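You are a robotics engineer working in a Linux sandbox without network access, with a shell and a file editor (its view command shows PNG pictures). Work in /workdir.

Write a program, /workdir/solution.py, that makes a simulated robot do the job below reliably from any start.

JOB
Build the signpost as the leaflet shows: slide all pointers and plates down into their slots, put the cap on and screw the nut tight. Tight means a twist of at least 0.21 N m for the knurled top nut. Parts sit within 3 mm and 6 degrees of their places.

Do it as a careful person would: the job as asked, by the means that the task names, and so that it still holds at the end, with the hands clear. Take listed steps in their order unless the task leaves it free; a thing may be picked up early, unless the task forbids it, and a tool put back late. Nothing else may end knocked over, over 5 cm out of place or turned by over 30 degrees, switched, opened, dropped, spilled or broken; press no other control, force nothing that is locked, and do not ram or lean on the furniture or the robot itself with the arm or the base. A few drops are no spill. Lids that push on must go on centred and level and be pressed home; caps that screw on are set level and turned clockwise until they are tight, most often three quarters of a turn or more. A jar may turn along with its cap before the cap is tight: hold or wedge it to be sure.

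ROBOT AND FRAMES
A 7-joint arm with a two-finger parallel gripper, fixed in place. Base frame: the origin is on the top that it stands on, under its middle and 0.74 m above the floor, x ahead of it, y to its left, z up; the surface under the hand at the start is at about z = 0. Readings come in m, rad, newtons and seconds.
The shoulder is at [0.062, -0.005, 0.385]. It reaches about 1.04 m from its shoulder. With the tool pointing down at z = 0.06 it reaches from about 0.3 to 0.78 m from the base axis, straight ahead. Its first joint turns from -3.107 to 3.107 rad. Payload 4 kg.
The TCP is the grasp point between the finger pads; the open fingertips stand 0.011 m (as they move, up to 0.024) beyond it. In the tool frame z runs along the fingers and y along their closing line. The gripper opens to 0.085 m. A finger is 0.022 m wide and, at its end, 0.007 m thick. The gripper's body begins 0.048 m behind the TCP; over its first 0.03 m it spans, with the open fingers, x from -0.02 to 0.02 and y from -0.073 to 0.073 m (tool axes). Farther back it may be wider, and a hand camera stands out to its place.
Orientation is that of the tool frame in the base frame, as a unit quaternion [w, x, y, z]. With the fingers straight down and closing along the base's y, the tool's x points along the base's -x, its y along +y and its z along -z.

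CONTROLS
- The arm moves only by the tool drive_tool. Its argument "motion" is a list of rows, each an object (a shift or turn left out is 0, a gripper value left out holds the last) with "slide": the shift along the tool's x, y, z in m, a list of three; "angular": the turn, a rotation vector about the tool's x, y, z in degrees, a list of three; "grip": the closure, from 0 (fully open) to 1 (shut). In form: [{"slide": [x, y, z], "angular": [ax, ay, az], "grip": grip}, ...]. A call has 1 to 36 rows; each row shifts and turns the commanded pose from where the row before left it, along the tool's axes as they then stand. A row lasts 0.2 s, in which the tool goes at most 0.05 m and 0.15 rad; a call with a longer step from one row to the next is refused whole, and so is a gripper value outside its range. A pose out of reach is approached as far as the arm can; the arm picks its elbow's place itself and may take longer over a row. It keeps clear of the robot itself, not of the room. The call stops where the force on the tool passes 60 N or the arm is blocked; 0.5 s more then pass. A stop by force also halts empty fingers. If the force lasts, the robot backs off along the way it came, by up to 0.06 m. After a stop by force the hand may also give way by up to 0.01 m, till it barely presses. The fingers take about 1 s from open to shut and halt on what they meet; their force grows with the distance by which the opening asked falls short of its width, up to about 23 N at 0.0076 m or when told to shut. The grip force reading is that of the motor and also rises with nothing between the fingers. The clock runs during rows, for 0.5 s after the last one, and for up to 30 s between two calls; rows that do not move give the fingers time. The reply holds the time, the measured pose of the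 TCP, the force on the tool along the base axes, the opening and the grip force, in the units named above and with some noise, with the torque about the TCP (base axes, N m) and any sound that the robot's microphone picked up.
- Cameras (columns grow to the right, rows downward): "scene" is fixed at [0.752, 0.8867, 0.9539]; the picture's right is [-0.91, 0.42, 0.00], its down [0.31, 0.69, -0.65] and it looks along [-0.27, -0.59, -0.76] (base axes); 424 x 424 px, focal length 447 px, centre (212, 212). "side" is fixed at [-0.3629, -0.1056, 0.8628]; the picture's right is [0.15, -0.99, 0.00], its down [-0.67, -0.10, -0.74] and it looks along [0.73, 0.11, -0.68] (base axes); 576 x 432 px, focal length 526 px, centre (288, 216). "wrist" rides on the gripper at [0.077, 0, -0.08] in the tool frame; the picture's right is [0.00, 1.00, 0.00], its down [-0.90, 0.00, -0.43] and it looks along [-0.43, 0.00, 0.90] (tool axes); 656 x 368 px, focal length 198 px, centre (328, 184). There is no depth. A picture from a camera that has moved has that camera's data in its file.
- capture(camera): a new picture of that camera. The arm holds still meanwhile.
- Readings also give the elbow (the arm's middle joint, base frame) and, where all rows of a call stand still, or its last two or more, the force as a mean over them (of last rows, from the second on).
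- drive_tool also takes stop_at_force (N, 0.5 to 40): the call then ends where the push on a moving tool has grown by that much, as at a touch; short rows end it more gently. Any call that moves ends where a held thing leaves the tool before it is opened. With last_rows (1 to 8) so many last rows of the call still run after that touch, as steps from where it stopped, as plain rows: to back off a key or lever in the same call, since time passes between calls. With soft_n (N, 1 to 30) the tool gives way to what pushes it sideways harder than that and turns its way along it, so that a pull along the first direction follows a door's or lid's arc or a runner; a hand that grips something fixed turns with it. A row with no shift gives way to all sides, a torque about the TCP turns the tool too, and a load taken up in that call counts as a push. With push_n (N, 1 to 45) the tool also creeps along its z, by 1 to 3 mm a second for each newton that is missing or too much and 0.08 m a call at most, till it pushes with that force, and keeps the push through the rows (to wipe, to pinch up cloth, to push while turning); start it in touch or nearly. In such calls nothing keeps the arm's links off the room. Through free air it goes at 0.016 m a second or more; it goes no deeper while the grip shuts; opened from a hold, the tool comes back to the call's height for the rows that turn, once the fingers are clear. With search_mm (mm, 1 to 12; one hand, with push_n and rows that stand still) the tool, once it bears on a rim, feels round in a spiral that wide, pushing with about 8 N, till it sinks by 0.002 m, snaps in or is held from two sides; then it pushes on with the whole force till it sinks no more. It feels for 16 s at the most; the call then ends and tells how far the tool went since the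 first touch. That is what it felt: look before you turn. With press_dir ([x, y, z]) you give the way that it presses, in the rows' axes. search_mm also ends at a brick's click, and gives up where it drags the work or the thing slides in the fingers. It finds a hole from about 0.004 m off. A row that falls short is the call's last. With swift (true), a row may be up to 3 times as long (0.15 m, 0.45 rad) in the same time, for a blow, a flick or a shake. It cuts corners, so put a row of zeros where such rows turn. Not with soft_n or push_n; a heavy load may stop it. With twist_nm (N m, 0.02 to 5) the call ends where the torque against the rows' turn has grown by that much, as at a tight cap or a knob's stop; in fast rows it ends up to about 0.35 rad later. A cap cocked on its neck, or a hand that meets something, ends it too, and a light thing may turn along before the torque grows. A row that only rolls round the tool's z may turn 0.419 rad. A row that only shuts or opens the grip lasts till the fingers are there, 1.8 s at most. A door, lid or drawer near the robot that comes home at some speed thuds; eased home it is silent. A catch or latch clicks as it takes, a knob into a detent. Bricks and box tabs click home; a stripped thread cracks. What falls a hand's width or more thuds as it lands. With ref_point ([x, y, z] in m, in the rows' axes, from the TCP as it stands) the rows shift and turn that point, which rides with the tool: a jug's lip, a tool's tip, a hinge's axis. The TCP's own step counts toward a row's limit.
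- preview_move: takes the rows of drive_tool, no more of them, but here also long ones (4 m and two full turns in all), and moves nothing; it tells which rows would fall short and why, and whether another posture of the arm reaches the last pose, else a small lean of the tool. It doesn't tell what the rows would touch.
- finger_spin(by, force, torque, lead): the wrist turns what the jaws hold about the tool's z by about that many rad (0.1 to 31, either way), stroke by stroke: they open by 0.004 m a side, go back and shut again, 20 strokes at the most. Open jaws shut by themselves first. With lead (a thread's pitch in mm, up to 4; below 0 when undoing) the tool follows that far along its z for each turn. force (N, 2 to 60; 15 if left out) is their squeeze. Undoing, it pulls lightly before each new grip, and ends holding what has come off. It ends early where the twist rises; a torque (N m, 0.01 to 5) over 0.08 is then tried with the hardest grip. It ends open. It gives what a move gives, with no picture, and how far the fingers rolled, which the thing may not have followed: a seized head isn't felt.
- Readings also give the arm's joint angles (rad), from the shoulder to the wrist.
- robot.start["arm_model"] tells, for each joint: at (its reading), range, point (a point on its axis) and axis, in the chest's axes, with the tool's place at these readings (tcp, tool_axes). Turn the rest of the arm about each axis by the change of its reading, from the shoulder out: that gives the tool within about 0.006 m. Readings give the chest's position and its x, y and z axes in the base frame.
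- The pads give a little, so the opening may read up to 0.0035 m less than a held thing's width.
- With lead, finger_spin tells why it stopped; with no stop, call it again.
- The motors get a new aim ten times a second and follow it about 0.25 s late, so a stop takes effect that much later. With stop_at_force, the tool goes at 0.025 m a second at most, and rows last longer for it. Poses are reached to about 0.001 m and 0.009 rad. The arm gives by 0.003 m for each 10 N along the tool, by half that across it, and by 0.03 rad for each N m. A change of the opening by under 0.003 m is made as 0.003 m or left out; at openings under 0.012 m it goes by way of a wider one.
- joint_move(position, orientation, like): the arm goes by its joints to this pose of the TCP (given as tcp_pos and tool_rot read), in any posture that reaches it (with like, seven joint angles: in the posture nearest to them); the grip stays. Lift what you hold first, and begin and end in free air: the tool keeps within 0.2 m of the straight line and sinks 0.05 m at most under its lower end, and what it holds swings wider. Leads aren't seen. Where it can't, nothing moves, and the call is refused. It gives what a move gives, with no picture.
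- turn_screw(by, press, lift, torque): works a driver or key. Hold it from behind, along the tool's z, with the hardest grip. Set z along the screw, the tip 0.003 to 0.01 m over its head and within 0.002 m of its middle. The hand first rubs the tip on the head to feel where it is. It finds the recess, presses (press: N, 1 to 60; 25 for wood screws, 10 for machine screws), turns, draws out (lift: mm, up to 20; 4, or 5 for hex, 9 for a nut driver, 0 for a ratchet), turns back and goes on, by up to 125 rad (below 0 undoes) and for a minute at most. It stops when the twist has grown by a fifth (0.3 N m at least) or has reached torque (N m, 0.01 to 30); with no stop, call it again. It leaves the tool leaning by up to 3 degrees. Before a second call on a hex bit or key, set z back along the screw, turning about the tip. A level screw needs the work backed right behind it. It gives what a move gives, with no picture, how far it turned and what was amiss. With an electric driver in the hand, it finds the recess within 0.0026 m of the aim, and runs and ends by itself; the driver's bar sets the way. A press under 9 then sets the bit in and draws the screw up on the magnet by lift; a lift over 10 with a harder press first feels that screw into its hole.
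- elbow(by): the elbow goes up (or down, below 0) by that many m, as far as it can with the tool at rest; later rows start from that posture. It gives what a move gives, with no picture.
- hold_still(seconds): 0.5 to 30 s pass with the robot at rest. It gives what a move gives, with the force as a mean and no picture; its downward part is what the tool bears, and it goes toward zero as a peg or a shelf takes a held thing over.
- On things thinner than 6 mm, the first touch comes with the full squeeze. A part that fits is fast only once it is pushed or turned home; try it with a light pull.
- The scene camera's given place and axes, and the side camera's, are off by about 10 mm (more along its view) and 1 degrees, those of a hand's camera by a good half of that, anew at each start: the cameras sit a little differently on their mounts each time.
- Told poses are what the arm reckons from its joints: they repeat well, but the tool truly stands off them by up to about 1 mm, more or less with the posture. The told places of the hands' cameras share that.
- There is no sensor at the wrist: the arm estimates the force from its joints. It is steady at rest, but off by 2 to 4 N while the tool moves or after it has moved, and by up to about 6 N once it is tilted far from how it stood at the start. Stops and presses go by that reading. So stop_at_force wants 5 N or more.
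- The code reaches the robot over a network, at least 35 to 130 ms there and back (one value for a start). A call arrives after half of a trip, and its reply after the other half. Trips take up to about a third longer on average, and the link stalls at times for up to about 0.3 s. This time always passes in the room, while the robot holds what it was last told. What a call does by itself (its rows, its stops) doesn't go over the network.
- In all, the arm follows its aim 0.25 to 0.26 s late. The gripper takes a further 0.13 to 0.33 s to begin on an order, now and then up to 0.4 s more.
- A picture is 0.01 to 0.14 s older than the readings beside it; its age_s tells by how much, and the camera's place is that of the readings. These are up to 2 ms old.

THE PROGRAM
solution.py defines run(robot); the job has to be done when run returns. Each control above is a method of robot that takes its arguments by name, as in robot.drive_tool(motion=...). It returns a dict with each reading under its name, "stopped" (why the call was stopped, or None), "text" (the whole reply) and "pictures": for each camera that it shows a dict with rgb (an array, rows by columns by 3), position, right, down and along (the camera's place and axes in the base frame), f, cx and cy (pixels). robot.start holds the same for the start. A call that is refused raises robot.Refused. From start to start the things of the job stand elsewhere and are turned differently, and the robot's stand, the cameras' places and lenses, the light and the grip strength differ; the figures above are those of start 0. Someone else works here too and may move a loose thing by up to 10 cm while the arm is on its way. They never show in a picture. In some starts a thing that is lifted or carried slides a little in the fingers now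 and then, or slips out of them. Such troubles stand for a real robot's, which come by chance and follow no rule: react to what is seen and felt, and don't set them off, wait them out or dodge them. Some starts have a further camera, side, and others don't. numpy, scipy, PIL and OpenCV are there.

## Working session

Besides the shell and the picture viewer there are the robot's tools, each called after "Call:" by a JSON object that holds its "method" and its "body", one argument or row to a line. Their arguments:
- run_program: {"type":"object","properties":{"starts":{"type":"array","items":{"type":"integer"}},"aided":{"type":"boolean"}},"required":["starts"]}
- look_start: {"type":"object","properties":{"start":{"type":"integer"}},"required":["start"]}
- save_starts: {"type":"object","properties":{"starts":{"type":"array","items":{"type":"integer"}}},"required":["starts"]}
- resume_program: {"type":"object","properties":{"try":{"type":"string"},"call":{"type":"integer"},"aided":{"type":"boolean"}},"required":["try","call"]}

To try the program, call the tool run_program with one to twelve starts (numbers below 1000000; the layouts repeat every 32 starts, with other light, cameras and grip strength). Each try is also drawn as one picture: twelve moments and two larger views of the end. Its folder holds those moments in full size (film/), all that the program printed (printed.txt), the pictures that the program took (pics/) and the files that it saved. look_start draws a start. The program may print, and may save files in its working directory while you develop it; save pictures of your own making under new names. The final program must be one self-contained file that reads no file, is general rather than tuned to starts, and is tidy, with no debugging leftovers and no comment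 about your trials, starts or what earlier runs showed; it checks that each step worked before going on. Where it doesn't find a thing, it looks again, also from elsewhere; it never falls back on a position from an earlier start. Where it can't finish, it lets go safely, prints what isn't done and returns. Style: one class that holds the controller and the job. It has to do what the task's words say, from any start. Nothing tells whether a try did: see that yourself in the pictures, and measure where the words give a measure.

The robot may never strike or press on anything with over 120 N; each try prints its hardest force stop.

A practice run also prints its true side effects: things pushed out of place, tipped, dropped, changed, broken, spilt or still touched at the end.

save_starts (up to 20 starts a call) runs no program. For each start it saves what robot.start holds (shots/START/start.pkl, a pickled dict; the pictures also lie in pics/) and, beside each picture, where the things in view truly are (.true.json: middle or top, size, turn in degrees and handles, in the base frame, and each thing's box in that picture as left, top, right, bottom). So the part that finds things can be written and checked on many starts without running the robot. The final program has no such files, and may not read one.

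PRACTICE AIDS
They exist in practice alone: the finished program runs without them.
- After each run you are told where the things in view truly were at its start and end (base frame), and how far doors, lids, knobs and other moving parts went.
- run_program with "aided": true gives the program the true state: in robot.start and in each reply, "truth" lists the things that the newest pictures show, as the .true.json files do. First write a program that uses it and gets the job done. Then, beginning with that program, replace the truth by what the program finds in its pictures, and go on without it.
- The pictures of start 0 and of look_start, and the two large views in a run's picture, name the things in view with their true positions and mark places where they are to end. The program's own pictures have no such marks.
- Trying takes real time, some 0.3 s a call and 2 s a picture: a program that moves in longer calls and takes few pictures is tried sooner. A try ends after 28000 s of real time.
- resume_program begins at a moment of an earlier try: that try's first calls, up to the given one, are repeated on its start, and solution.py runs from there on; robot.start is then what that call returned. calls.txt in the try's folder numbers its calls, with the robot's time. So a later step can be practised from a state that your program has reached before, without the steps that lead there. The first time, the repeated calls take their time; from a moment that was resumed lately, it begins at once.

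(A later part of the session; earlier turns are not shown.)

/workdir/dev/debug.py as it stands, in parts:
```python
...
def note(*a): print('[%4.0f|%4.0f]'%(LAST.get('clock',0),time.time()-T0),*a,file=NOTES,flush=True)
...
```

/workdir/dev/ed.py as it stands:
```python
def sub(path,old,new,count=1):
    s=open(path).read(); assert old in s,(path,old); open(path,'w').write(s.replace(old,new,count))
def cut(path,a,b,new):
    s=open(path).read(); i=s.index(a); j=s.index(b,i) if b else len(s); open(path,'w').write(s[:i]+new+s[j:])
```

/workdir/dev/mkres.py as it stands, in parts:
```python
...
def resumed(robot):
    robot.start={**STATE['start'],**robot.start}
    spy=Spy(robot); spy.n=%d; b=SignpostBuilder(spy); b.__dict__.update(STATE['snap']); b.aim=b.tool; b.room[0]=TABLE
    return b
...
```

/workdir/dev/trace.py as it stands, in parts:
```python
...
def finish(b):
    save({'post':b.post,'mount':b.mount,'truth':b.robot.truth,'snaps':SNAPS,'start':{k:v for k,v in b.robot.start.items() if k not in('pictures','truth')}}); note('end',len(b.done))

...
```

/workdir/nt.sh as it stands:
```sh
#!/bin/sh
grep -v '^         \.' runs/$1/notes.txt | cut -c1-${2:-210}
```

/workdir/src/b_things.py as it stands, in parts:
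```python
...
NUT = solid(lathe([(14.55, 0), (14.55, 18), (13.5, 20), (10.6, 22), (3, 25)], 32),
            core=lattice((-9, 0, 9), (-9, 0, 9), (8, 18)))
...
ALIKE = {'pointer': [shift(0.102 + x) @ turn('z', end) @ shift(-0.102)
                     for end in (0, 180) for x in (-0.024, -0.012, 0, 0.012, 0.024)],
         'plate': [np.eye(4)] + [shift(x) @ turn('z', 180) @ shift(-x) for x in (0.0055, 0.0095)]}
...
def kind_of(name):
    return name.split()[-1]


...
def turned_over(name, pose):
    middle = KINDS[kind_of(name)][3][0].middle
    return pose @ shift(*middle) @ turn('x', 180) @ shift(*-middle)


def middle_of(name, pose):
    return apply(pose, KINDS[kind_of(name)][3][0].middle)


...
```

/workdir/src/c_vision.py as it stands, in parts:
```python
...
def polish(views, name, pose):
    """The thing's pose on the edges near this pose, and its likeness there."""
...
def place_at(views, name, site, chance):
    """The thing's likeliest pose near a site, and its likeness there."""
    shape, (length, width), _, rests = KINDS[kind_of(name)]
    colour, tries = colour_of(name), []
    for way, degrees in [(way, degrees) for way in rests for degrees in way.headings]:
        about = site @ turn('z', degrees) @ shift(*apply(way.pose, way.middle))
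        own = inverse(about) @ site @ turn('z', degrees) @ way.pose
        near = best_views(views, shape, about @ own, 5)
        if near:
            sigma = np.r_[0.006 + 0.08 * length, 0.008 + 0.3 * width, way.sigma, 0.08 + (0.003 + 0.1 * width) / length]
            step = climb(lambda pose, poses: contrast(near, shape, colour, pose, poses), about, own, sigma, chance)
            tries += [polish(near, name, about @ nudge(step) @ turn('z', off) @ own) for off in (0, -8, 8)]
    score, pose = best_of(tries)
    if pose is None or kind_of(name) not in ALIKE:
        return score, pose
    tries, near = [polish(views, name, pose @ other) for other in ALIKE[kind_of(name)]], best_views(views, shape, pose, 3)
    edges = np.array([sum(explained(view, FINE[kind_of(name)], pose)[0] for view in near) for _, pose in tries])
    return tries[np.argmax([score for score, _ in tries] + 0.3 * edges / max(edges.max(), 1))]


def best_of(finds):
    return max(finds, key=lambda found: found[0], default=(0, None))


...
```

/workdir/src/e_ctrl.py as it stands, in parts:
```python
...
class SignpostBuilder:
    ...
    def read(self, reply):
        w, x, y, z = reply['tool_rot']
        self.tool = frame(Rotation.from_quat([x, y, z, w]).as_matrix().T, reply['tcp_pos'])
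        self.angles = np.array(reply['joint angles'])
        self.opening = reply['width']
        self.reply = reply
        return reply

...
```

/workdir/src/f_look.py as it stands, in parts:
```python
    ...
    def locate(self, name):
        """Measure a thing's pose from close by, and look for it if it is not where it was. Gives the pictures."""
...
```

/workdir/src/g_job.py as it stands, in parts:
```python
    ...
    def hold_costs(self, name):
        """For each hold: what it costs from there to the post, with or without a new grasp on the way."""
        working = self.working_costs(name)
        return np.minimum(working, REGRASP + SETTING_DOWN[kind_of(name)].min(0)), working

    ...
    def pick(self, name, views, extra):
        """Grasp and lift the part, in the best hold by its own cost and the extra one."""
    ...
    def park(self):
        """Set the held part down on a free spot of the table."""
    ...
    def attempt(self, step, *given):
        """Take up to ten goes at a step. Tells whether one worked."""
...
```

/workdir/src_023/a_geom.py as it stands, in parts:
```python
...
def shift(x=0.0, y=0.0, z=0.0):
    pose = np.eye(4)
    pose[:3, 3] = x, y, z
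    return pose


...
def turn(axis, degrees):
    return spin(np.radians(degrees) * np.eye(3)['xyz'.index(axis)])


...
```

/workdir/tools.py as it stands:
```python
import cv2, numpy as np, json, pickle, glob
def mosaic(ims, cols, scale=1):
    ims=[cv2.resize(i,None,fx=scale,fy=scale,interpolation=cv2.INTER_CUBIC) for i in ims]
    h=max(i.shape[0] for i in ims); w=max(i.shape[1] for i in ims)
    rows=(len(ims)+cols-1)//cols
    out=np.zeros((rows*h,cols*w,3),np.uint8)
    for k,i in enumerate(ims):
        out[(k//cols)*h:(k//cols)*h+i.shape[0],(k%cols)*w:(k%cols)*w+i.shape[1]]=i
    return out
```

```bash
cd /workdir && cat dev/debug.py dev/trace.py dev/full.py dev/mkres.py dev/toss.py; ls dev runs | tr '\n' ' '
```

```text
# ======== dev only
import pickle, time
LOG=[]
T0=time.time()
NOTES=open('notes.txt','w')
def note(*a): print('[%4.0f|%4.0f]'%(LAST.get('clock',0),time.time()-T0),*a,file=NOTES,flush=True)
LAST={}
class Spy:
    def __init__(s,r): s.r=r; s.start=r.start; s.Refused=r.Refused; s.n=0; s.truth={t['name']:t for t in r.start.get('truth',[])}
    def __getattr__(s,name):
        def call(**k):
            try: rep=getattr(s.r,name)(**k)
            except s.r.Refused as e:
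                note('REFUSED',name,e,'from',np.round(LAST['joint angles'],2),'to',np.round(k.get('like',[0]),2),np.round(k.get('position',[0]),3)); raise
            s.n+=1
            if 'clock' in rep: LAST.update(rep)
            if name=='joint_move' and not rep.get('stopped') and np.abs(np.array(rep['joint angles'])-k['like']).max()>.12: note('call',s.n,'POSTURE',np.round(k['like'],2),np.round(rep['joint angles'],2))
            for t in rep.get('truth',[]): s.truth[t['name']]=t
            if name=='capture':
                p=dict(list(rep['pictures'].values())[0]); p['cam']=k['camera']; p['n']=s.n; p['truth']=rep.get('truth'); p['reply']={a:b for a,b in LAST.items() if a not in('pictures','truth','text')}
                p['rgb']=None; LOG.append(p)
            if rep.get('sound') or 'sound' in rep.get('text',''): note('call',s.n,'SOUND',[l for l in rep['text'].split('\n') if 'sound' in l])
            if rep.get('stopped'): note('call',s.n,name,'STOPPED',rep['stopped'])
            return rep
        return call
def save(extra):
    pickle.dump({'views':LOG,**extra},open('log.pkl','wb'))
import traceback
np.set_printoptions(suppress=True,linewidth=200)
def mm(step): return np.round(np.array(step)*[1e3,1e3,1e3,57.3,57.3,57.3],1)
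def mid_true(n,P): return apply(P,{'pointer':[.1025,0,0],'plate':[.0055,0,0],'cap':[0,0,.008],'nut':[0,0,.0125],'rack':[0,0,.014],'stand':[0,0,.013],'leaflet':[0,0,.1325]}[kind_of(n)])
def versus(b,n,P):
    t=b.robot.truth.get(n)
    if P is None: return 'None'
    if t is None: return str((mid_true(n,P)*1000).round())
    per={'cap':90,'nut':1e-9,'stand':180}.get(kind_of(n),360)
    return 'd%s yaw%.0f tilt%.0f/%s'%(((mid_true(n,P)-t['centre'])*1000).round().astype(int),(heading(P)-t['yaw']+per/2)%per-per/2,angle_between(P[:3,2],UP),t['tilt'])
def hs(kind,h):
    H=HOLDS[kind]; g=H.grip[h]; z=-g[:3,2]
    return '(x%.0f z%.0f l%.0f%s%s%s)'%(g[0,3]*1000,g[2,3]*1000,np.degrees(np.arctan2(z[0],np.hypot(z[1],z[2]))),'' if H.fits[h] else '*',' edge' if kind=='pointer' and H.width[h]>.01 else ' T' if H.width[h]<.0039 else '',' tip' if H.tipped[h,2,2]<1 else '')
def wrap(name,after):
    f=getattr(SignpostBuilder,name)
    def g(b,*a,**k):
        r=f(b,*a,**k)
        try: after(b,r,*a,**k)
        except Exception: note(traceback.format_exc())
        return r
    setattr(SignpostBuilder,name,g)
def snap(b):
    return {k:(dict(v) if isinstance(v,dict) else list(v) if isinstance(v,list) else v) for k,v in vars(b).items() if k in('post','mount','things','done','held','on_post','in_hand','grasped','hold','room','aim','tool','angles','opening')}
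SNAPS={}
NOMINAL=frame([[0,1,0],[-.903,0,-.4297],[-.4297,0,.903]],[.077,0,-.08])
wrap('find_post',lambda b,r:note(b.robot.n,'post',b.post[:2,3].round(4),round(heading(b.post),1),'lens',mm(step_of(inverse(NOMINAL)@b.mount))))
wrap('refine_post',lambda b,r,v:note(b.robot.n,'post',b.post[:2,3].round(4),round(heading(b.post),1),'lens',mm(step_of(inverse(NOMINAL)@b.mount))))
SC={}; RU={}
_ru=legibility
def legibility(v,n,P):
    r=_ru(v,n,P); RU[n]='%.2f/%.2f'%tuple(r.max(0)); return r
wrap('search',lambda b,r,n,v:SC.__setitem__(n,round(float(r[0]),2)))
def off(b,n):
    t=b.robot.truth.get(n); P=b.things.get(n)
    return P is None or SC[n]<.45 or (t is not None and np.abs(mid_true(n,P)-t['centre']).max()>.012)
wrap('survey',lambda b,r,v,names:note(b.robot.n,'survey',*['| '+n[:5]+' %.2f '%SC[n]+versus(b,n,b.things.get(n)) for n in names if len(names)==1 or off(b,n)]))
wrap('press_down',lambda b,r,n,h:note(b.robot.n,'PRESSED',n,h))
wrap('screw',lambda b,r,h:note(b.robot.n,' screw',r))
wrap('locate',lambda b,r,n:note(b.robot.n,'locate',n,versus(b,n,b.things.get(n)),SC[n],RU.get(n,'')))
wrap('gauge',lambda b,r:note(b.robot.n,' gauge',hs(kind_of(b.held),b.hold),'w',b.opening,mm(step_of(b.in_hand@HOLDS[kind_of(b.held)].grip[b.hold])),versus(b,b.held,b.tool@b.in_hand),'m',*MATCH) or MATCH.clear())
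MATCH=[]
_bf=between_fingers
def between_fingers(*a):
    r=_bf(*a); MATCH.append(round(r[0],2)); return r
wrap('let_go',lambda b,r,P:note(b.robot.n,' let go'))
wrap('height_on_post',lambda b,r,n:note(b.robot.n,'height',n,r and round(r*1000),versus(b,n,b.post@seat_of(n))))
IN=[None]
_feel=SignpostBuilder.feel_in
def feel(b,seat,depth):
    IN[0]=seat; IN[1:]=[[]]
    try: return _feel(b,seat,depth)
    finally:
        IN[0]=None; note(b.robot.n,'  steps',len(IN[1]),'sight',*SIGHT); SIGHT.clear()
        for l in IN[1]: print('         .',l,file=NOTES)
SignpostBuilder.feel_in=feel
SIGHT=[]
wrap('sight_post',lambda b,r,v:SIGHT.append((r@(b.post@IN[0])[:3,:3]*1000).round(1)[:2]))
def stepped(b,r):
    if IN[0] is None: return
    foot=shift(z=UNDERSIDE[kind_of(b.held)]); G=b.post@shift(z=rise_of(b.held))@IN[0]@foot
    IN[1].append('%d %s lag%s F%s'%(b.robot.n,mm(step_of(inverse(G)@b.tool@b.in_hand@foot)),((b.tool[:3,3]-b.aim[:3,3])@G[:3,:3]*1000).round(1),(np.array(b.reply['force'])@G[:3,:3]).round(1)))
wrap('check_grip',stepped)
SignpostBuilder.report=lambda b,e:note(b.robot.n,'SETBACK',e,'@',' '.join(f.name for f in traceback.extract_tb(e.__traceback__) if f.name not in('g','feel')))
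wrap('drag',lambda b,r,n:note(b.robot.n,'DRAGGED',n,b.things[n][:3,3].round(3)))
wrap('park',lambda b,r:note(b.robot.n,' parked'))
wrap('in_the_way',lambda b,r,n:r and note(b.robot.n,'in the way of',n,':',r))
_read=SignpostBuilder.read
def read_(b,reply):
    SNAPS[getattr(b.robot,'n',0)]=snap(b); return _read(b,reply)
SignpostBuilder.read=read_
def finish(b):
    save({'post':b.post,'mount':b.mount,'truth':b.robot.truth,'snaps':SNAPS,'start':{k:v for k,v in b.robot.start.items() if k not in('pictures','truth')}}); note('end',len(b.done))

_lk=likeness
def likeness(v,sh,c,P):
    r=_lk(v,sh,c,P); LK[:]=[round(float(r),2),len(v),round(float(edge_match(v[0],sh,P,P[None])[0]),2) if len(v)==1 else None]; return r
LK=[]
wrap('pick',lambda b,r,n,v,e:note(b.robot.n,' picked',hs(kind_of(n),b.hold),'last',LK))
def run(robot):
    b=SignpostBuilder(Spy(robot))
    try: b.work()
    except Exception: note(traceback.format_exc())
    finally: finish(b)
import sys,pickle,base64,glob
exec(open('/workdir/dev/lib.py').read())
def build(run,n,script,done=()):
    L=pickle.load(open(f'/workdir/runs/{run}/log.pkl','rb'))
    k=max(k for k in L['snaps'] if k<=n); state={'snap':L['snaps'][k],'start':L['start']}
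    src=''.join(open(f).read() for f in sorted(glob.glob('/workdir/src/*.py')))+open('/workdir/dev/debug.py').read()+open('/workdir/dev/trace.py').read()
    src+='\nimport base64\nSTATE=pickle.loads(base64.b64decode(%r))\n'%base64.b64encode(pickle.dumps(state))
    src+='''
def resumed(robot):
    robot.start={**STATE['start'],**robot.start}
    spy=Spy(robot); spy.n=%d; b=SignpostBuilder(spy); b.__dict__.update(STATE['snap']); b.aim=b.tool; b.room[0]=TABLE
    return b
'''%n
    open('/workdir/solution.py','w').write(src+open(script).read()); print('snap',k,state['snap']['held'],state['snap']['done'])
build(sys.argv[1],int(sys.argv[2]),sys.argv[3])
def toss(b,name,rot,height,lean=None):
    kind=kind_of(name); H=HOLDS[kind]
    L=np.degrees(np.arccos(-H.grip[:,2,2]))
    b.pick(name,b.locate(name),np.abs(L-lean)/5)
    lean_way=-H.grip[b.hold][:3,2]*[1,1,0]
    if np.linalg.norm(lean_way)>.1: rot=spin(np.cross(unit(lean_way),UP)*np.radians(rot))
    else: rot=turn('y',rot)
    spots=apply(b.post,np.insert(grid_of((BENCH[0]-.15,.05),(BENCH[1]-.15,.05)),2,0,axis=1)); spots=spots[np.abs(np.linalg.norm(spots,axis=1)-.52)<.13]
    others=[o for o in b.obstacles() if o is not TABLE]
    room=b.hand_gap(np.array([shift(*s) for s in spots]),others,np.array([[0,0,0,.04]]))
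    mid=KINDS[kind][3][0].middle
    poses=np.array([shift(*s[:2],height)@turn('z',t)@rot@shift(*-mid) for s in spots for t in range(0,360,30)])
    at=poses@inverse(b.in_hand); ok=b.hand_gap(at,b.obstacles(),b.own_balls())>.006
    k=b.go_to_best(at[:,None],np.where(ok,np.repeat(-40*room,12),np.inf),.1)
    b.set_fingers(.085); b.robot.hold_still(seconds=2)
    b.opening=0
    try: b.check_grip()
    except Setback: pass
    b.opening=.085; b.drive([shift(z=.06)@b.aim]); note(b.robot.n,'TOSSED',name,b.things[name][:3,3].round(3))
dev: base.py calib0.py calib1.py calib2.py debug.py e1.py e10.py e2.py e3.py e4.py e5.py e6.py e7.py e8.py e9.py ed.py ev1.py ev2.py ev3.py full.py gev.py gev0.py gnew.py gsc.py gset.py gsh.py gshow.py gtruth.py kin.py lev.py lev1.py lev2.py lev3.py lev4.py lib.py lset.py map.py mkres.py plan1.py post0.py post1.py refs.py show.py stand.py t1.py t_kin.py toss.py trace.py  runs: 002_start1 004_start0 005_start0 006_start0 006_start23 006_start5 007_start1 007_start10 007_start11 007_start12 007_start13 007_start2 007_start3 007_start4 007_start6 007_start7 007_start8 007_start9 008_start14 008_start15 008_start16 008_start17 008_start18 008_start19 008_start20 008_start21 008_start22 008_start24 008_start25 008_start26 009_start27 009_start28 009_start29 009_start30 009_start31 010_start0 011_start0 012_start0 013_start0 014_start0 015_start0 015_start1 015_start7 015_start8 016_start0 017_start0 018_start0 019_start0 020_start0 021_start0 021_start1 021_start2 021_start4 021_start7 021_start8 022_start1 022_start17 022_start19 022_start2 022_start20 022_start23 022_start26 022_start3 022_start4 022_start5 022_start6 022_start9 023_start1 023_start12 023_start13 023_start19 023_start2 023_start20 023_start3 023_start4 023_start5 023_start9 024_start2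 025_start2 026_start2 
```

```bash
cd /workdir && cat dev/t1.py; ./nt.sh 026_start2 170 | tail -45
```

```text
def run(robot):
    b=resumed(robot)
    try:
        b.attempt(b.build,'snowflake plate')
        n='house name plate'
        toss(b,n,20,.08,0)
        b.locate(n); b.things[n]=turned_over(n,b.things[n])
        for n in ('house name plate','post cap','knurled top nut'): b.attempt(b.build,n)
    except Exception: note(traceback.format_exc())
    finally: finish(b)
[1202|1364] 704  gauge (x0 z26 l-0) w 0.0291 [-2.6  0.  -0.3 -0.  -0.1  0. ] d[-2  0  5] yaw0 tilt0/179 m 0.52
[1221|1392] 718   steps 10 sight [0.  0.1] [ 0. -0.] [0.1 0. ]
[1234|1417] 727  gauge (x0 z26 l-0) w 0.0291 [-3.2 -0.   0.5  0.  -0.1 -0. ] d[-3  1  3] yaw0 tilt0/179 m 0.79
[1239|1423] call 730 drive_tool STOPPED stopped in row 5: the force on the tool changed by as much as was asked; the commanded pose now lies on the row's line, as far alo
[1242|1425] 732  let go
[1242|1425] 732  parked
[1242|1425] 732 SETBACK the knurled top nut would not go in @ attempt build fit_in
[1258|1446] 738 locate knurled top nut d[-1  1  0] yaw-0 tilt0/180 0.69 
[1271|1457] 746  picked (x0 z26 l-0) last [0.61, 1, 0.43]
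[1278|1468] 754  gauge (x0 z26 l-0) w 0.0297 [-0.3 -0.  -4.   0.   0.   0. ] d[-1  0  5] yaw-0 tilt0/180 m 0.52
[1297|1491] 768   steps 10 sight [ 0. -0.] [ 0.1 -0. ] [ 0.1 -0.2]
[1302|1498] 775  gauge (x0 z26 l-0) w 0.0297 [-0.4 -0.  -4.   0.   0.   0. ] d[-2  0  5] yaw0 tilt0/180 m 0.54
[1321|1521] 789   steps 10 sight [ 0.1 -0.2] [-0.  -0.2] [-0.  -0.2]
[1335|1543] 799  gauge (x0 z26 l-0) w 0.0297 [-1.6  0.  -2.7  0.   0.1 -0. ] d[-3  1  4] yaw0 tilt0/180 m 0.67
[1340|1548] call 802 drive_tool STOPPED stopped in row 6: the force on the tool changed by as much as was asked; the commanded pose now lies on the row's line, as far alo
[1342|1550] 804  let go
[1342|1550] 804  parked
[1342|1550] 804 SETBACK the knurled top nut would not go in @ attempt build fit_in
[1359|1572] 810 locate knurled top nut d[-1  1  0] yaw-0 tilt0/180 0.7 
[1372|1583] 818  picked (x0 z26 l-0) last [0.62, 1, 0.43]
[1379|1596] 826  gauge (x0 z26 l-0) w 0.0291 [-0.8 -0.  -3.4  0.   0.  -0. ] d[-2  0  5] yaw-0 tilt0/180 m 0.57
[1398|1625] 840   steps 10 sight [0.  0.1] [-0.   0.1] [ 0.1 -0.2]
[1403|1635] 847  gauge (x0 z26 l-0) w 0.0291 [-0.9  0.  -3.5 -0.   0.   0. ] d[-2  0  4] yaw0 tilt0/180 m 0.58
[1422|1664] 861   steps 10 sight [0.  0.2] [0. 0.] [-0. -0.]
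[1435|1687] 870  gauge (x0 z26 l-0) w 0.0291 [-1.4  0.  -2.6  0.   0.   0. ] d[-2  1  3] yaw0 tilt0/180 m 0.73
[1439|1692] call 873 drive_tool STOPPED stopped in row 5: the force on the tool changed by as much as was asked; the commanded pose now lies on the row's line, as far alo
[1442|1695] 875  let go
[1442|1695] 875  parked
[1442|1695] 875 SETBACK the knurled top nut would not go in @ attempt build fit_in
[1458|1717] 881 locate knurled top nut d[-1  1  0] yaw0 tilt0/180 0.69 
[1472|1730] 889  picked (x0 z26 l-0) last [0.59, 1, 0.39]
[1479|1742] 897  gauge (x0 z26 l-0) w 0.0297 [-0.7 -0.  -3.9  0.   0.  -0. ] d[-2  0  5] yaw0 tilt0/180 m 0.53
[1498|1769] 911   steps 10 sight [ 0.1 -0. ] [ 0.  -0.1] [-0.1  0.1]
[1503|1778] 918  gauge (x0 z26 l-0) w 0.0297 [-0.7 -0.  -4.   0.   0.  -0. ] d[-2  0  5] yaw-0 tilt0/180 m 0.54
[1522|1804] 932   steps 10 sight [-0. -0.] [ 0. -0.] [0. 0.]
[1535|1825] 941  gauge (x0 z26 l-0) w 0.0297 [-1.1 -0.  -3.4  0.   0.1 -0. ] d[-2  1  4] yaw-0 tilt0/180 m 0.71
[1539|1830] call 944 drive_tool STOPPED stopped in row 5: the force on the tool changed by as much as was asked; the commanded pose now lies on the row's line, as far alo
[1542|1833] 946  let go
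[1542|1833] 946  parked
[1542|1833] 946 SETBACK the knurled top nut would not go in @ attempt build fit_in
[1559|1854] 952 locate knurled top nut d[-1  1 -1] yaw-0 tilt0/180 0.7 
[1572|1867] 960  picked (x0 z26 l0) last [0.57, 1, 0.36]
[1574|1870] call 961 joint_move STOPPED the held thing left the tool; the commanded pose is now the measured one
[1574|1870] 961 SETBACK the arm stopped: the held thing left the tool; the commanded pose is now the measured one @ attempt build fit_in over_seat go_to_best travel swing
[1576|1872] end 3
```

```bash
cd /workdir && cat dev/lev4.py dev/ev3.py dev/lib.py; cat dev/show.py | head -60
```

```text
# re-run the search at each logged locate of these kinds: python dev/lev4.py 'PATTERNS' kinds part
exec(open('/workdir/dev/lib.py').read()); import re
src=open('/workdir/dev/trace.py').read(); exec(src[src.index('def mid_true'):src.index('def hs')])
cases=[]
for d in sorted(sum((glob.glob('/workdir/runs/'+p) for p in sys.argv[1].split()),[])):
    for l in open(d+'/notes.txt'):
        m=re.match(r'\[.*?\] (\d+) (?:locate )?([a-z ]+?) (d\[|\{)',l)
        if m and m.group(2) in STEPS and kind_of(m.group(2)) in sys.argv[2]: cases.append((d,int(m.group(1)),m.group(2)))
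L={'dir':None}
for d,n,name in cases[int(sys.argv[3])::2]:
    if L['dir']!=d: L=load(d)
    ps=[p for p in L['views'] if p['n']<=n][-2:]; b=state(L,ps[0]['n']-1); L['mount']=b.mount; vs=[wrist_view(L,p) for p in ps]
    b.robot.truth={t['name']:t for p in ps for t in p['truth'] or []}; t0=time.time()
    sc,P=b.search(name,vs); extra=''
    if P is not None:
        extra='up %.2f'%b.right_way_up(name,b.table_only(vs,name),P)
        if kind_of(name) in('cap','nut'):
            K=KINDS[kind_of(name)]
            extra=' '.join('%.2f'%max(polish(vs,name,shift(*middle_of(name,P)[:2])@turn('z',h)@r.pose)[0] for h in range(0,360,30)) for r in K[3])+' axis %s tyaw %s'%(P[:3,2].round(1),b.robot.truth[name]['yaw'])
    print(d[14:],n,name[:6],'%.2f'%sc,versus(b,name,P),extra,'%.0fs'%(time.time()-t0),flush=True)
exec(open('/workdir/dev/lib.py').read())
def middle(n,P): return apply(P,{'pointer':[.1025,0,0],'plate':[.0055,0,0],'cap':[0,0,.008],'nut':[0,0,.0125],'rack':[0,0,.014],'stand':[0,0,.013],'leaflet':[0,0,.1325]}[kind_of(n)])
def judge(n,P,T,racks):
    if P is None: return 'NONE',True
    t=min(racks if 'rack' in n else [T[n]],key=lambda t:np.linalg.norm(middle(n,P)-t['centre']))
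    d=(middle(n,P)-t['centre'])*1000; per={'cap':90,'nut':1e-9,'rack':180,'stand':180}.get(kind_of(n),360)
    dy=(heading(P)-t['yaw']+per/2)%per-per/2; tilt=angle_between(P[:3,2],UP)
    dt=min(abs(tilt-t['tilt']),abs(180-tilt-t['tilt']))
    return f"d={d.round(0)} yaw={dy:.0f} tilt={tilt:.0f}/{t['tilt']}", np.linalg.norm(d)>12 or abs(dy)>6 or dt>8
for d in sorted(sum((glob.glob('/workdir/runs/'+p) for p in sys.argv[1].split()),[]))[int(sys.argv[2])::2]:
    L=load(d)
    if L['post'] is None: continue
    t0=time.time(); b=SignpostBuilder(Fake(L['start'])); b.post=L['post']; b.mount=L['mount']
    if 'snaps' in L:
        a=min(k for k,s in L['snaps'].items() if s.get('post') is not None); e=min(k for k,s in L['snaps'].items() if s.get('things'))
        ps=[p for p in L['views'] if p['cam']=='wrist' and p['n']<a][-5:]+[p for p in L['views'] if a<=p['n']<e]
    else: ps=[p for p in L['views'][2:12] if p['cam']=='wrist']
    V=[wrist_view(L,p) for p in ps]; T={t['name']:t for p in [L['views'][0]]+ps for t in p['truth'] or []}; racks=[t for p in L['views'] for t in p['truth'] or [] if t['name']=='pointer stand']
    out=[]; sc=[]
    for n in SURVEY_ORDER:
        s,P=b.search(n,V); sc.append('%.0f'%(100*s))
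        if s>(.05 if n in STEPS else DOUBTFUL): b.things[n]=P
        txt,bad=judge(n,P,{**L['truth'],**T},racks)
        if bad: out.append(f'{n} {s:.2f} {txt}')
    print(d[14:],'%.0fs'%(time.time()-t0),*sc,*['\n     '+o for o in out],flush=True)
import sys,glob,pickle,json,time,types
sys.path.insert(0,'/workdir')
exec(''.join(open(f).read() for f in sorted(glob.glob('/workdir/src/*.py'))))
from tools import mosaic
def truth_pose(t):
    k=kind_of(t['name']); p=shift(*t['centre'])@turn('z',t['yaw'])
    return p@{'pointer':shift(-.1025),'plate':shift(-.0055),'cap':shift(z=-.008),'nut':shift(z=-.0125)}.get(k,np.eye(4))
def run_dir(s):
    return sorted(glob.glob(f'/workdir/runs/00[6-9]_start{s}'))[0]
def load(s):
    d=run_dir(s) if isinstance(s,int) else s; s=int(d.split('start')[-1].strip('/')); L=pickle.load(open(d+'/log.pkl','rb')); L['dir']=d
    if 'start' not in L: L['start']=pickle.load(open(f'/workdir/shots/{s}/start.pkl','rb'))
    fs=sorted([f for f in glob.glob(d+'/pics/*.png') if '/000_' not in f],key=lambda f:int(f.split('/')[-1].split('_')[0]))
    fs=fs[len(fs)-len(L['views']):] if len(fs)-len(L['views']) in (1,2,3) else fs
    assert len(fs)==len(L['views']),(len(fs),len(L['views']))
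    for p,f in zip(L['views'],fs): p['rgb']=cv2.imread(f)[...,::-1].copy(); p['file']=f
    return L
def wrist_view(L,p):
    v=make_view(p); r=p['reply'] or L['start']; v.opening=r['width']; w,x,y,z=r['tool_rot']; v.tool=frame(Rotation.from_quat([x,y,z,w]).as_matrix().T,r['tcp_pos'])
    v.pose=v.pose@L['lens'] if 'lens' in L else v.tool@L['mount']
    links=arm_balls(forward(arm_model(L['start']),np.array(r['joint angles']))[1])[0,:10]
    paint(v.clear,v,[apply(v.tool,q) for q in finger_outlines(v.opening)]+[ball[:3] + ball[3] * grid_of(*[(0.8, 0.8)] * 3) for ball in links],0); v.clear=cv2.erode(v.clear,np.ones((5,5)))
    v.n=p['n']
    return v
class Fake:
    def __init__(s,start): s.start=start
def overlay(v,items,box_=None,scale=6):
    im=np.clip(v.rgb[...,::-1],0,255).astype(np.uint8)
    x0,y0,x1,y1=box_ or (0,0,im.shape[1],im.shape[0])
    im=cv2.resize(im[y0:y1,x0:x1],None,fx=scale,fy=scale,interpolation=cv2.INTER_CUBIC)
    for it in items:
        shape,pose=it[:2]; col=it[2] if len(it)>2 else (0,255,0)
        _,px,_=seen_edges(v,shape,pose,it[3] if len(it)>3 else ())
        for p in px: cv2.circle(im,(int(((p[0]-x0+.5)*scale-.5)*16),int(((p[1]-y0+.5)*scale-.5)*16)),16 if scale>1.5 else 8,col,-1,cv2.LINE_AA,4)
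    return im
def mm(step): return np.round(np.array(step)*[1e3,1e3,1e3,57.3,57.3,57.3],2)
np.set_printoptions(suppress=True,linewidth=200)
def state(L,n):
    b=SignpostBuilder(Fake(L['start'])); k=min(k for k in L['snaps'] if k>n) if max(L['snaps'])>n else max(L['snaps']); b.__dict__.update(L['snaps'][k]); b.room[0]=TABLE; return b
def pic(L,n):
    return wrist_view(L,[p for p in L['views'] if p['n']==n][0])
exec(open('/workdir/dev/lib.py').read())
def sheet(ims,cols,out):
    h=max(i.shape[0] for i in ims); w=max(i.shape[1] for i in ims)
    S=np.zeros((h*((len(ims)+cols-1)//cols),w*cols,3),np.uint8)
    for k,i in enumerate(ims): S[k//cols*h:k//cols*h+i.shape[0],k%cols*w:k%cols*w+i.shape[1]]=i
    cv2.imwrite(out,S)
def show(run,ns,name=None,out='/workdir/v.png',cols=2,scale=1):
    L=load('/workdir/runs/'+run); ims=[]
    for n in ns:
        v=pic(L,n); b=state(L,n-1); items=[(KINDS[kind_of(name)][0],b.things[name])] if name in b.things else []
        im=overlay(v,items,None,scale); cv2.putText(im,str(n),(5,20),0,.7,(0,0,255),2); ims.append(im)
    sheet(ims,cols,out)
def caps(run,a,b):
    L=pickle.load(open('/workdir/runs/'+run+'/log.pkl','rb')); return [p['n'] for p in L['views'] if a<=p['n']<=b]
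def crops(L,ns,name,half=70,scale=2,shade_of=None,fitted=True):
    ims=[]
    for n in ns:
        p=[p for p in L['views'] if p['n']==n][0]; b=state(L,n); L['mount']=b.mount; v=wrist_view(L,p)
        t=[t for t in p['truth'] or [] if t['name']==name]
        if not t: continue
        c=project(v,np.array(t[0]['centre'])).astype(int); c=np.clip(c,half,[656-half,368-half]); bx=(c[0]-half,c[1]-half,c[0]+half,c[1]+half)
        im=overlay(v,[(KINDS[kind_of(name)][0],b.things[name])] if fitted and name in b.things else [],bx,scale); cv2.putText(im,str(n),(5,20),0,.6,(0,0,255),2); ims.append(im)
        if shade_of:
            m=shade(v,shade_of)[bx[1]:bx[3],bx[0]:bx[2]]; ims.append(cv2.cvtColor(cv2.resize((m*255).clip(0,255).astype(np.uint8),None,fx=scale,fy=scale),cv2.COLOR_GRAY2BGR))
            print(n,np.median(tints(v)[c[1]-6:c[1]+6,c[0]-12:c[0]+12].reshape(-1,3),0).round(2))
    return ims
```

```bash
cd /workdir && export OMP_NUM_THREADS=1 OPENBLAS_NUM_THREADS=1 && python - <<'E'
exec(open('dev/ed.py').read())
sub('src/c_vision.py',"""    score, pose = best_of(tries)
    if pose is None or kind_of(name) not in ALIKE:
        return score, pose
""","""    score, pose = best_of(tries)
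    if pose is not None and shape is NUT:
        middle = shift(*middle_of(name, pose)[:2])
        return best_of(tries + [polish(views, name, middle @ turn('z', d) @ way.pose) for way in rests for d in way.headings])
    if pose is None or kind_of(name) not in ALIKE:
        return score, pose
""")
E
(python dev/lev4.py '026_* 025_* 023_* 022_*' nut 0 > tmp/n0.txt 2>&1 & python dev/lev4.py '026_* 025_* 023_* 022_*' nut 1 > tmp/n1.txt 2>&1; wait); cat tmp/n0.txt tmp/n1.txt | sort | cut -c1-150
```

```text
022_start17 41 knurle 0.80 d[0 0 0] yaw0 tilt0/0 0.80 0.66 0.46 axis [0. 0. 1.] tyaw -123.0 1s
022_start17 512 knurle 0.84 d[0 0 0] yaw0 tilt0/0 0.82 0.69 0.49 axis [0. 0. 1.] tyaw -123.0 1s
022_start19 32 knurle 0.83 d[ 0 -1  0] yaw0 tilt0/0 0.82 0.65 0.51 axis [0. 0. 1.] tyaw 74.0 1s
022_start23 176 knurle 0.87 d[ 0 -1  0] yaw0 tilt0/0 0.87 0.72 0.50 axis [-0.  0.  1.] tyaw 35.0 1s
022_start26 566 knurle 0.84 d[0 0 0] yaw0 tilt0/0 0.84 0.71 0.63 axis [-0.  0.  1.] tyaw -163.0 1s
022_start26 592 knurle 0.86 d[ 1 -1  0] yaw-0 tilt0/0 0.85 0.71 0.56 axis [-0.  0.  1.] tyaw -124.0 1s
022_start3 31 knurle 0.87 d[ 0  0 -1] yaw0 tilt0/0 0.86 0.71 0.51 axis [0. 0. 1.] tyaw -117.0 1s
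023_start1 431 knurle 0.81 d[ 0 -1 -1] yaw0 tilt0/0 0.81 0.64 0.55 axis [0. 0. 1.] tyaw 101.0 1s
023_start12 481 knurle 0.84 d[0 0 0] yaw0 tilt0/0 0.83 0.68 0.48 axis [0. 0. 1.] tyaw -31.0 1s
023_start12 500 knurle 0.79 d[ 0  0 -1] yaw0 tilt0/0 0.79 0.65 0.45 axis [-0.  0.  1.] tyaw -33.0 1s
023_start13 423 knurle 0.85 d[ 0  0 -1] yaw0 tilt0/0 0.84 0.69 0.55 axis [-0.  0.  1.] tyaw 134.0 1s
023_start13 437 knurle 0.83 d[0 0 0] yaw-0 tilt0/0 0.83 0.72 0.58 axis [ 0. -0.  1.] tyaw 134.0 1s
023_start19 47 knurle 0.82 d[ 0 -1  0] yaw-0 tilt0/0 0.82 0.66 0.53 axis [0. 0. 1.] tyaw 74.0 1s
023_start2 423 knurle 0.79 d[ 0  1 -1] yaw-0 tilt0/0 0.79 0.68 0.47 axis [-0.  0.  1.] tyaw -33.0 1s
023_start3 35 knurle 0.87 d[ 0  0 -1] yaw-0 tilt0/0 0.85 0.70 0.52 axis [0. 0. 1.] tyaw -117.0 1s
023_start3 605 knurle 0.87 d[ 0  0 -1] yaw-0 tilt0/0 0.88 0.73 0.56 axis [0. 0. 1.] tyaw -103.0 1s
023_start4 411 knurle 0.80 d[ 1  1 -1] yaw-0 tilt0/0 0.79 0.69 0.53 axis [-0. -0.  1.] tyaw 156.0 1s
023_start5 497 knurle 0.82 d[ 0  0 -1] yaw-0 tilt0/0 0.82 0.72 0.46 axis [-0. -0.  1.] tyaw -48.0 1s
023_start5 522 knurle 0.81 d[-1  0 -1] yaw-0 tilt0/0 0.79 0.68 0.51 axis [ 0. -0.  1.] tyaw -75.0 1s
023_start5 543 knurle 0.78 d[-1  0 -1] yaw-0 tilt0/0 0.77 0.65 0.52 axis [-0.  0.  1.] tyaw 33.0 1s
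023_start9 498 knurle 0.80 d[0 0 1] yaw0 tilt0/0 0.80 0.71 0.62 axis [ 0. -0.  1.] tyaw -143.0 1s
023_start9 523 knurle 0.82 d[ 0 -1  0] yaw0 tilt0/0 0.81 0.67 0.53 axis [-0.  0.  1.] tyaw -85.0 1s
025_start2 59 knurle 0.81 d[0 1 0] yaw-0 tilt0/0 0.81 0.70 0.53 axis [0. 0. 1.] tyaw -33.0 1s
025_start2 94 knurle 0.76 d[1 1 1] yaw0 tilt90/90 0.66 0.76 0.42 axis [-0.4  0.9  0. ] tyaw 25.0 3s
026_start2 364 knurle 0.79 d[-1  1  0] yaw0 tilt90/90 0.66 0.78 0.51 axis [-0.6  0.8  0. ] tyaw 37.0 1s
026_start2 436 knurle 0.70 d[-1  0  0] yaw0 tilt90/90 0.65 0.70 0.47 axis [-1. -0. -0.] tyaw 90.0 1s
026_start2 453 knurle 0.86 d[-1  0 -1] yaw-0 tilt180/180 0.70 0.64 0.86 axis [-0. -0. -1.] tyaw 98.0 1s
026_start2 525 knurle 0.90 d[ 0  0 -1] yaw-0 tilt180/180 0.79 0.71 0.89 axis [ 0. -0. -1.] tyaw 103.0 1s
026_start2 596 knurle 0.91 d[ 0  0 -1] yaw0 tilt180/180 0.74 0.69 0.91 axis [-0. -0. -1.] tyaw 92.0 1s
026_start2 667 knurle 0.89 d[ 0  0 -1] yaw-0 tilt180/180 0.75 0.68 0.89 axis [ 0. -0. -1.] tyaw 70.0 1s
026_start2 738 knurle 0.84 d[ 0  0 -1] yaw-0 tilt180/180 0.68 0.60 0.82 axis [ 0.  0. -1.] tyaw 43.0 1s
026_start2 810 knurle 0.78 d[ 0  0 -1] yaw0 tilt180/180 0.70 0.60 0.79 axis [-0. -0. -1.] tyaw 25.0 1s
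026_start2 881 knurle 0.80 d[ 0  0 -1] yaw-0 tilt180/180 0.69 0.60 0.79 axis [ 0.  0. -1.] tyaw 13.0 1s
026_start2 952 knurle 0.81 d[ 0  0 -1] yaw-0 tilt180/180 0.70 0.60 0.80 axis [-0.  0. -1.] tyaw -6.0 1s
```

```bash
cd /workdir && cat > dev/t2.py <<'E'
def run(robot):
    b=resumed(robot)
    try:
        b.attempt(b.build,'knurled top nut')
    except Exception: note(traceback.format_exc())
    finally: finish(b)
E
python dev/mkres.py 026_start2 947 dev/t2.py; sed -n '940,950p' runs/026_start2/calls.txt | cut -c1-150
```

```text
snap 947 None ['snowflake plate', 'house name plate', 'post cap']
940 1533.7 s capture
941 1534.6 s drive_tool
942 1535.6 s drive_tool
943 1537.5 s drive_tool
944 1539.1 s drive_tool
945 1540.4 s drive_tool
946 1541.9 s drive_tool
947 1543.7 s drive_tool
948 1553.7 s joint_move
949 1553.7 s capture
950 1555.6 s joint_move
```

Call:
{"method": "resume_program", "body": {
  "try": "026_start2",
  "call": 947,
  "aided": true
}}

```text
start 2: the program ran to its end; ended at 1971 s after 128 calls; force stops 0; side effects: none; picture: runs/027_start2/film.png
truly, at the start (base frame, m): yellow pointer middle [0.407, 0.132, 0.028], turned 173.0 degrees; pink pointer middle [0.226, -0.003, 0.04], turned -73.0 degrees; brown pointer middle [0.219, 0.216, 0.028], turned 119.0 degrees; blue pointer middle [0.239, 0.606, 0.028], turned -165.0 degrees; red pointer middle [0.4, 0.774, 0.04], turned 89.0 degrees; green pointer middle [0.156, 0.763, 0.028], turned 59.0 degrees; snowflake plate middle [0.391, 0.317, 0.051], turned 12.0 degrees; house name plate middle [0.41, 0.229, 0.051], turned 12.0 degrees; post cap middle [0.226, 0.512, 0.008], turned -67.0 degrees; knurled top nut middle [0.408, 0.483, 0.013], turned -33.0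 degrees
truly, at the end (base frame, m): yellow pointer middle [0.407, 0.132, 0.028], turned 173.0 degrees; pink pointer middle [0.226, -0.003, 0.04], turned -73.0 degrees; brown pointer middle [0.219, 0.216, 0.028], turned 119.0 degrees; blue pointer middle [0.239, 0.606, 0.028], turned -165.0 degrees; red pointer middle [0.4, 0.774, 0.04], turned 89.0 degrees; green pointer middle [0.156, 0.763, 0.028], turned 59.0 degrees; snowflake plate middle [0.277, 0.399, 0.091], turned 0.0 degrees; house name plate middle [0.584, 0.003, 0.006], turned -118.0 degrees; post cap middle [0.26, 0.4, 0.225], turned 0.0 degrees; knurled top nut middle [0.26, 0.4, 0.246], turned -69.0 degrees; plate stand middle [0.401, 0.273, 0.013], turned 102.0 degrees
```

```bash
cd /workdir && ./nt.sh 027_start2 200; ./nt.sh 026_start2 170 | grep -n -i -E 'house|height' | head -20
```

```text
[1596|1368] 957 locate knurled top nut d[-1  0 -1] yaw0 tilt90/90 0.79 
[1609|1380] 964  picked (x4 z24 l13*) last [0.75, 1, 0.75]
[1631|1414] 975  gauge (x4 z24 l13*) w 0.03 [-5.   0.1  5.9 -0.   0.2 -0. ] d[ 2 -2 -7] yaw-0 tilt0/0 m 0.72
[1639|1423] 980  let go
[1639|1423] 980  parked
[1649|1432] 985 locate knurled top nut d[ 0  1 -2] yaw-0 tilt0/0 0.8 
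[1662|1445] 993  picked (x0 z26 l0) last [0.68, 1, 0.57]
[1669|1457] 1001  gauge (x0 z26 l0) w 0.0288 [-0.7 -0.  -0.7  0.   0.1 -0. ] d[-1  0  3] yaw-0 tilt0/0 m 0.53
[1690|1492] 1018   steps 13 sight [-0.1  0.1] [ 0. -0.] [-0. -0.]
[1696|1502] 1025  gauge (x0 z26 l0) w 0.0288 [-0.7 -0.   3.3  0.   0.2 -0. ] d[-1  0  0] yaw0 tilt0/0 m 0.42
[1703|1514] 1036   steps 7 sight [0. 0.] [-0.1  0. ] [ 0.  -0.1]
[1706|1518] 1039  let go
[1710|1522] 1042 height knurled top nut 4 d[ 0  0 -7] yaw-0 tilt0/0
[1784|1607] 1049  screw False
[1790|1613] 1053 height knurled top nut 4 d[ 0  0 -4] yaw-0 tilt0/0
[1869|1691] 1060  screw False
[1874|1696] 1064 height knurled top nut 1 d[ 0  0 -1] yaw-0 tilt0/0
[1958|1792] call 1069 finger_spin STOPPED the twist at the wrist rose to the torque asked for
[1967|1804] 1072  screw True
[1971|1808] 1075 height knurled top nut 1 d[0 0 0] yaw-0 tilt0/0
[1971|1808] end 4
6:[ 298| 213] 136 height snowflake plate 0.0 d[-1  0  0] yaw0 tilt0/0
7:[ 306| 221] 141 locate house name plate d[1 0 0] yaw1 tilt1/0 0.77 
9:[ 329| 243] 154 TOSSED house name plate [ 0.558 -0.001  0.049]
10:[ 352| 264] 165 locate house name plate d[ 0  1 -1] yaw-62 tilt90/90 0.83 
11:[ 370| 287] 169 locate house name plate d[ 0  1 -1] yaw121 tilt90/90 0.81 
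15:[ 406| 334] 184 locate house name plate d[1 1 0] yaw57 tilt90/90 0.8 
21:[ 454| 392] 212 locate house name plate d[0 0 1] yaw0 tilt180/180 0.75 
27:[ 499| 448] 240 locate house name plate d[0 0 0] yaw-131 tilt90/90 0.88 
33:[ 544| 501] 275 height house name plate 1 d[0 0 0] yaw0 tilt0/0
44:[ 680| 657] 355 height post cap 0.0 d[0 0 0] yaw0 tilt0/0
```

```bash
cd /workdir && ./nt.sh 023_start4 150 | head -8; cat > dev/t2.py <<'E'
def run(robot):
    b=resumed(robot)
    try:
        n='knurled top nut'
        for _ in range(2):
            v=b.locate(n); b.things[n]=turned_over(n,b.things[n])
            b.pick(n,v,b.hold_costs(n)[0]); b.park()
        note('now right it')
        b.attempt(b.fetch,n); b.park(); b.locate(n)
    except Exception: note(traceback.format_exc())
    finally: finish(b)
E
sed -n '24,34p' runs/023_start4/calls.txt
```

```text
[  27|  51] 12 post [0.2602 0.3998] 89.8 lens [ -5.8  -1.  -12.8  -0.3  -0.    0.1]
[  44| 190] 21 survey
[  99| 232] 33 post [0.2601 0.3998] 90.0 lens [ -5.8  -0.8 -12.5  -0.3   0.   -0.1]
[  99| 245] 33 in the way of green pointer : pink pointer
[ 118| 261] 39 locate pink pointer d[ 0  0 -1] yaw-0 tilt1/0 0.74 0.66/0.45
[ 134| 277] 46  picked (x125 z19 l10*) last [0.78, 1, 0.74]
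[ 141| 290] 51  gauge (x125 z19 l10*) w 0.0039 [ 0.   0.1 -1.6 -0.1 -0.5 -0. ] d[0 0 2] yaw0 tilt1/0 m 0.52
[ 147| 297] call 54 drive_tool STOPPED stopped in row 8: the force on the tool changed by as much as was asked; the commanded pose now lies on the row
24 79.1 s joint_move
25 81.7 s joint_move
26 81.8 s capture
27 84.7 s joint_move
28 87.9 s joint_move
29 91.8 s joint_move
30 92.0 s capture
31 95.8 s joint_move
32 99.4 s joint_move
33 99.5 s capture
34 108.9 s joint_move
```

```bash
cd /workdir && python dev/mkres.py 023_start4 33 dev/t2.py
```

```text
snap 32 None []
```

Call:
{"method": "resume_program", "body": {
  "try": "023_start4",
  "call": 33,
  "aided": true
}}

```text
start 4: the program ran to its end; ended at 352 s after 136 calls; force stops 0; side effects: none; picture: runs/028_start4/film.png
truly, at the start (base frame, m): yellow pointer middle [0.513, 0.064, 0.028], turned 134.0 degrees; pink pointer middle [0.312, 0.441, 0.034], turned 10.0 degrees; brown pointer middle [0.358, 0.029, 0.04], turned -96.0 degrees; blue pointer middle [0.267, 0.755, 0.04], turned 84.0 degrees; red pointer middle [0.424, 0.721, 0.028], turned 71.0 degrees; green pointer middle [0.313, 0.532, 0.028], turned -19.0 degrees; snowflake plate middle [0.448, 0.327, 0.051], turned 1.0 degrees; house name plate middle [0.448, 0.237, 0.051], turned 1.0 degrees; post cap middle [0.151, 0.322, 0.008], turned 108.0 degrees; knurled top nut middle [0.169, 0.589, 0.013], turned 156.0 degrees
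truly, at the end (base frame, m): yellow pointer middle [0.513, 0.064, 0.028], turned 134.0 degrees; pink pointer middle [0.312, 0.441, 0.034], turned 10.0 degrees; brown pointer middle [0.358, 0.029, 0.04], turned -96.0 degrees; blue pointer middle [0.267, 0.755, 0.04], turned 84.0 degrees; red pointer middle [0.424, 0.721, 0.028], turned 71.0 degrees; green pointer middle [0.313, 0.532, 0.028], turned -19.0 degrees; snowflake plate middle [0.448, 0.327, 0.051], turned 1.0 degrees; house name plate middle [0.448, 0.237, 0.051], turned 1.0 degrees; post cap middle [0.151, 0.322, 0.008], turned 108.0 degrees; knurled top nut middle [0.559, -0.151, 0.013], turned 83.0 degrees; pointer stand middle [0.359, 0.042, 0.014], turned 84.0 degrees; plate stand middle [0.448, 0.282, 0.013], turned 91.0 degrees
```

```bash
cd /workdir && ./nt.sh 028_start4 200
```

```text
[ 114|  81] 39 locate knurled top nut d[ 1  0 -1] yaw-0 tilt0/0 0.82 
[ 127|  94] 46  picked (x-10 z-6 l-30*) last [0.75, 1, 0.79]
[ 143| 121] 56  gauge (x-10 z-6 l-30*) w 0.0297 [ 2.1 -0.  -2.8  0.  -0.1 -0. ] d[-1 -3  3] yaw0 tilt90/90 m 0.82
[ 148| 127] call 59 drive_tool STOPPED stopped in row 5: the force on the tool changed by as much as was asked; the commanded pose now lies on the row's line, as far along as the tool got
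[ 151| 130] 61  let go
[ 151| 130] 61  parked
[ 161| 140] 66 locate knurled top nut d[0 0 0] yaw0 tilt90/90 0.81 
[ 185| 160] 75  picked (x-0 z29 l-0*) last [0.78, 1, 0.76]
[ 201| 187] 84  gauge (x-0 z29 l-0*) w 0.0297 [-2.1  0.   2.1 -0.  -0.1 -0. ] d[-1 -2  4] yaw-0 tilt0/180 m 0.65
[ 205| 193] call 87 drive_tool STOPPED stopped in row 5: the force on the tool changed by as much as was asked; the commanded pose now lies on the row's line, as far along as the tool got
[ 208| 195] 89  let go
[ 208| 195] 89  parked
[ 208| 195] now right it
[ 215| 203] 93 locate knurled top nut d[ 1  0 -1] yaw-0 tilt180/180 0.96 
[ 230| 216] 100  picked (x0 z-6 l0*) last [0.7, 1, 0.68]
[ 244| 241] 109  gauge (x0 z-6 l0*) w 0.0299 [ 0.6 -0.   0.2 -0.  -0.4  0. ] d[0 0 1] yaw0 tilt90/90 m 0.93
[ 250| 248] call 112 drive_tool STOPPED stopped in row 8: the force on the tool changed by as much as was asked; the commanded pose now lies on the row's line, as far along as the tool got
[ 252| 250] 114  let go
[ 252| 250] 114  parked
[ 263| 262] 119 locate knurled top nut d[-1  0  0] yaw0 tilt90/90 0.81 
[ 286| 281] 128  picked (x0 z29 l0*) last [0.87, 1, 0.82]
[ 302| 309] 137  gauge (x0 z29 l0*) w 0.0297 [ 0.   0.  -0.2 -0.  -0.1  0. ] d[0 1 1] yaw0 tilt0/1 m 0.78
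[ 307| 316] call 140 drive_tool STOPPED stopped in row 7: the force on the tool changed by as much as was asked; the commanded pose now lies on the row's line, as far along as the tool got
[ 310| 318] 142  let go
[ 310| 318] 142  parked
[ 317| 326] 146 locate knurled top nut d[ 1 -1 -1] yaw-0 tilt0/0 0.86 
[ 330| 339] 153  picked (x0 z26 l-0) last [0.79, 1, 0.79]
[ 338| 354] 160  gauge (x0 z26 l-0) w 0.0297 [-0.9  0.  -0.4 -0.  -0.   0. ] d[0 0 0] yaw0 tilt0/0 m 0.9
[ 343| 361] call 163 drive_tool STOPPED stopped in row 8: the force on the tool changed by as much as was asked; the commanded pose now lies on the row's line, as far along as the tool got
[ 346| 363] 165  let go
[ 346| 363] 165  parked
[ 351| 369] 169 locate knurled top nut d[0 0 0] yaw-0 tilt0/0 0.9 
[ 351| 369] end 0
```

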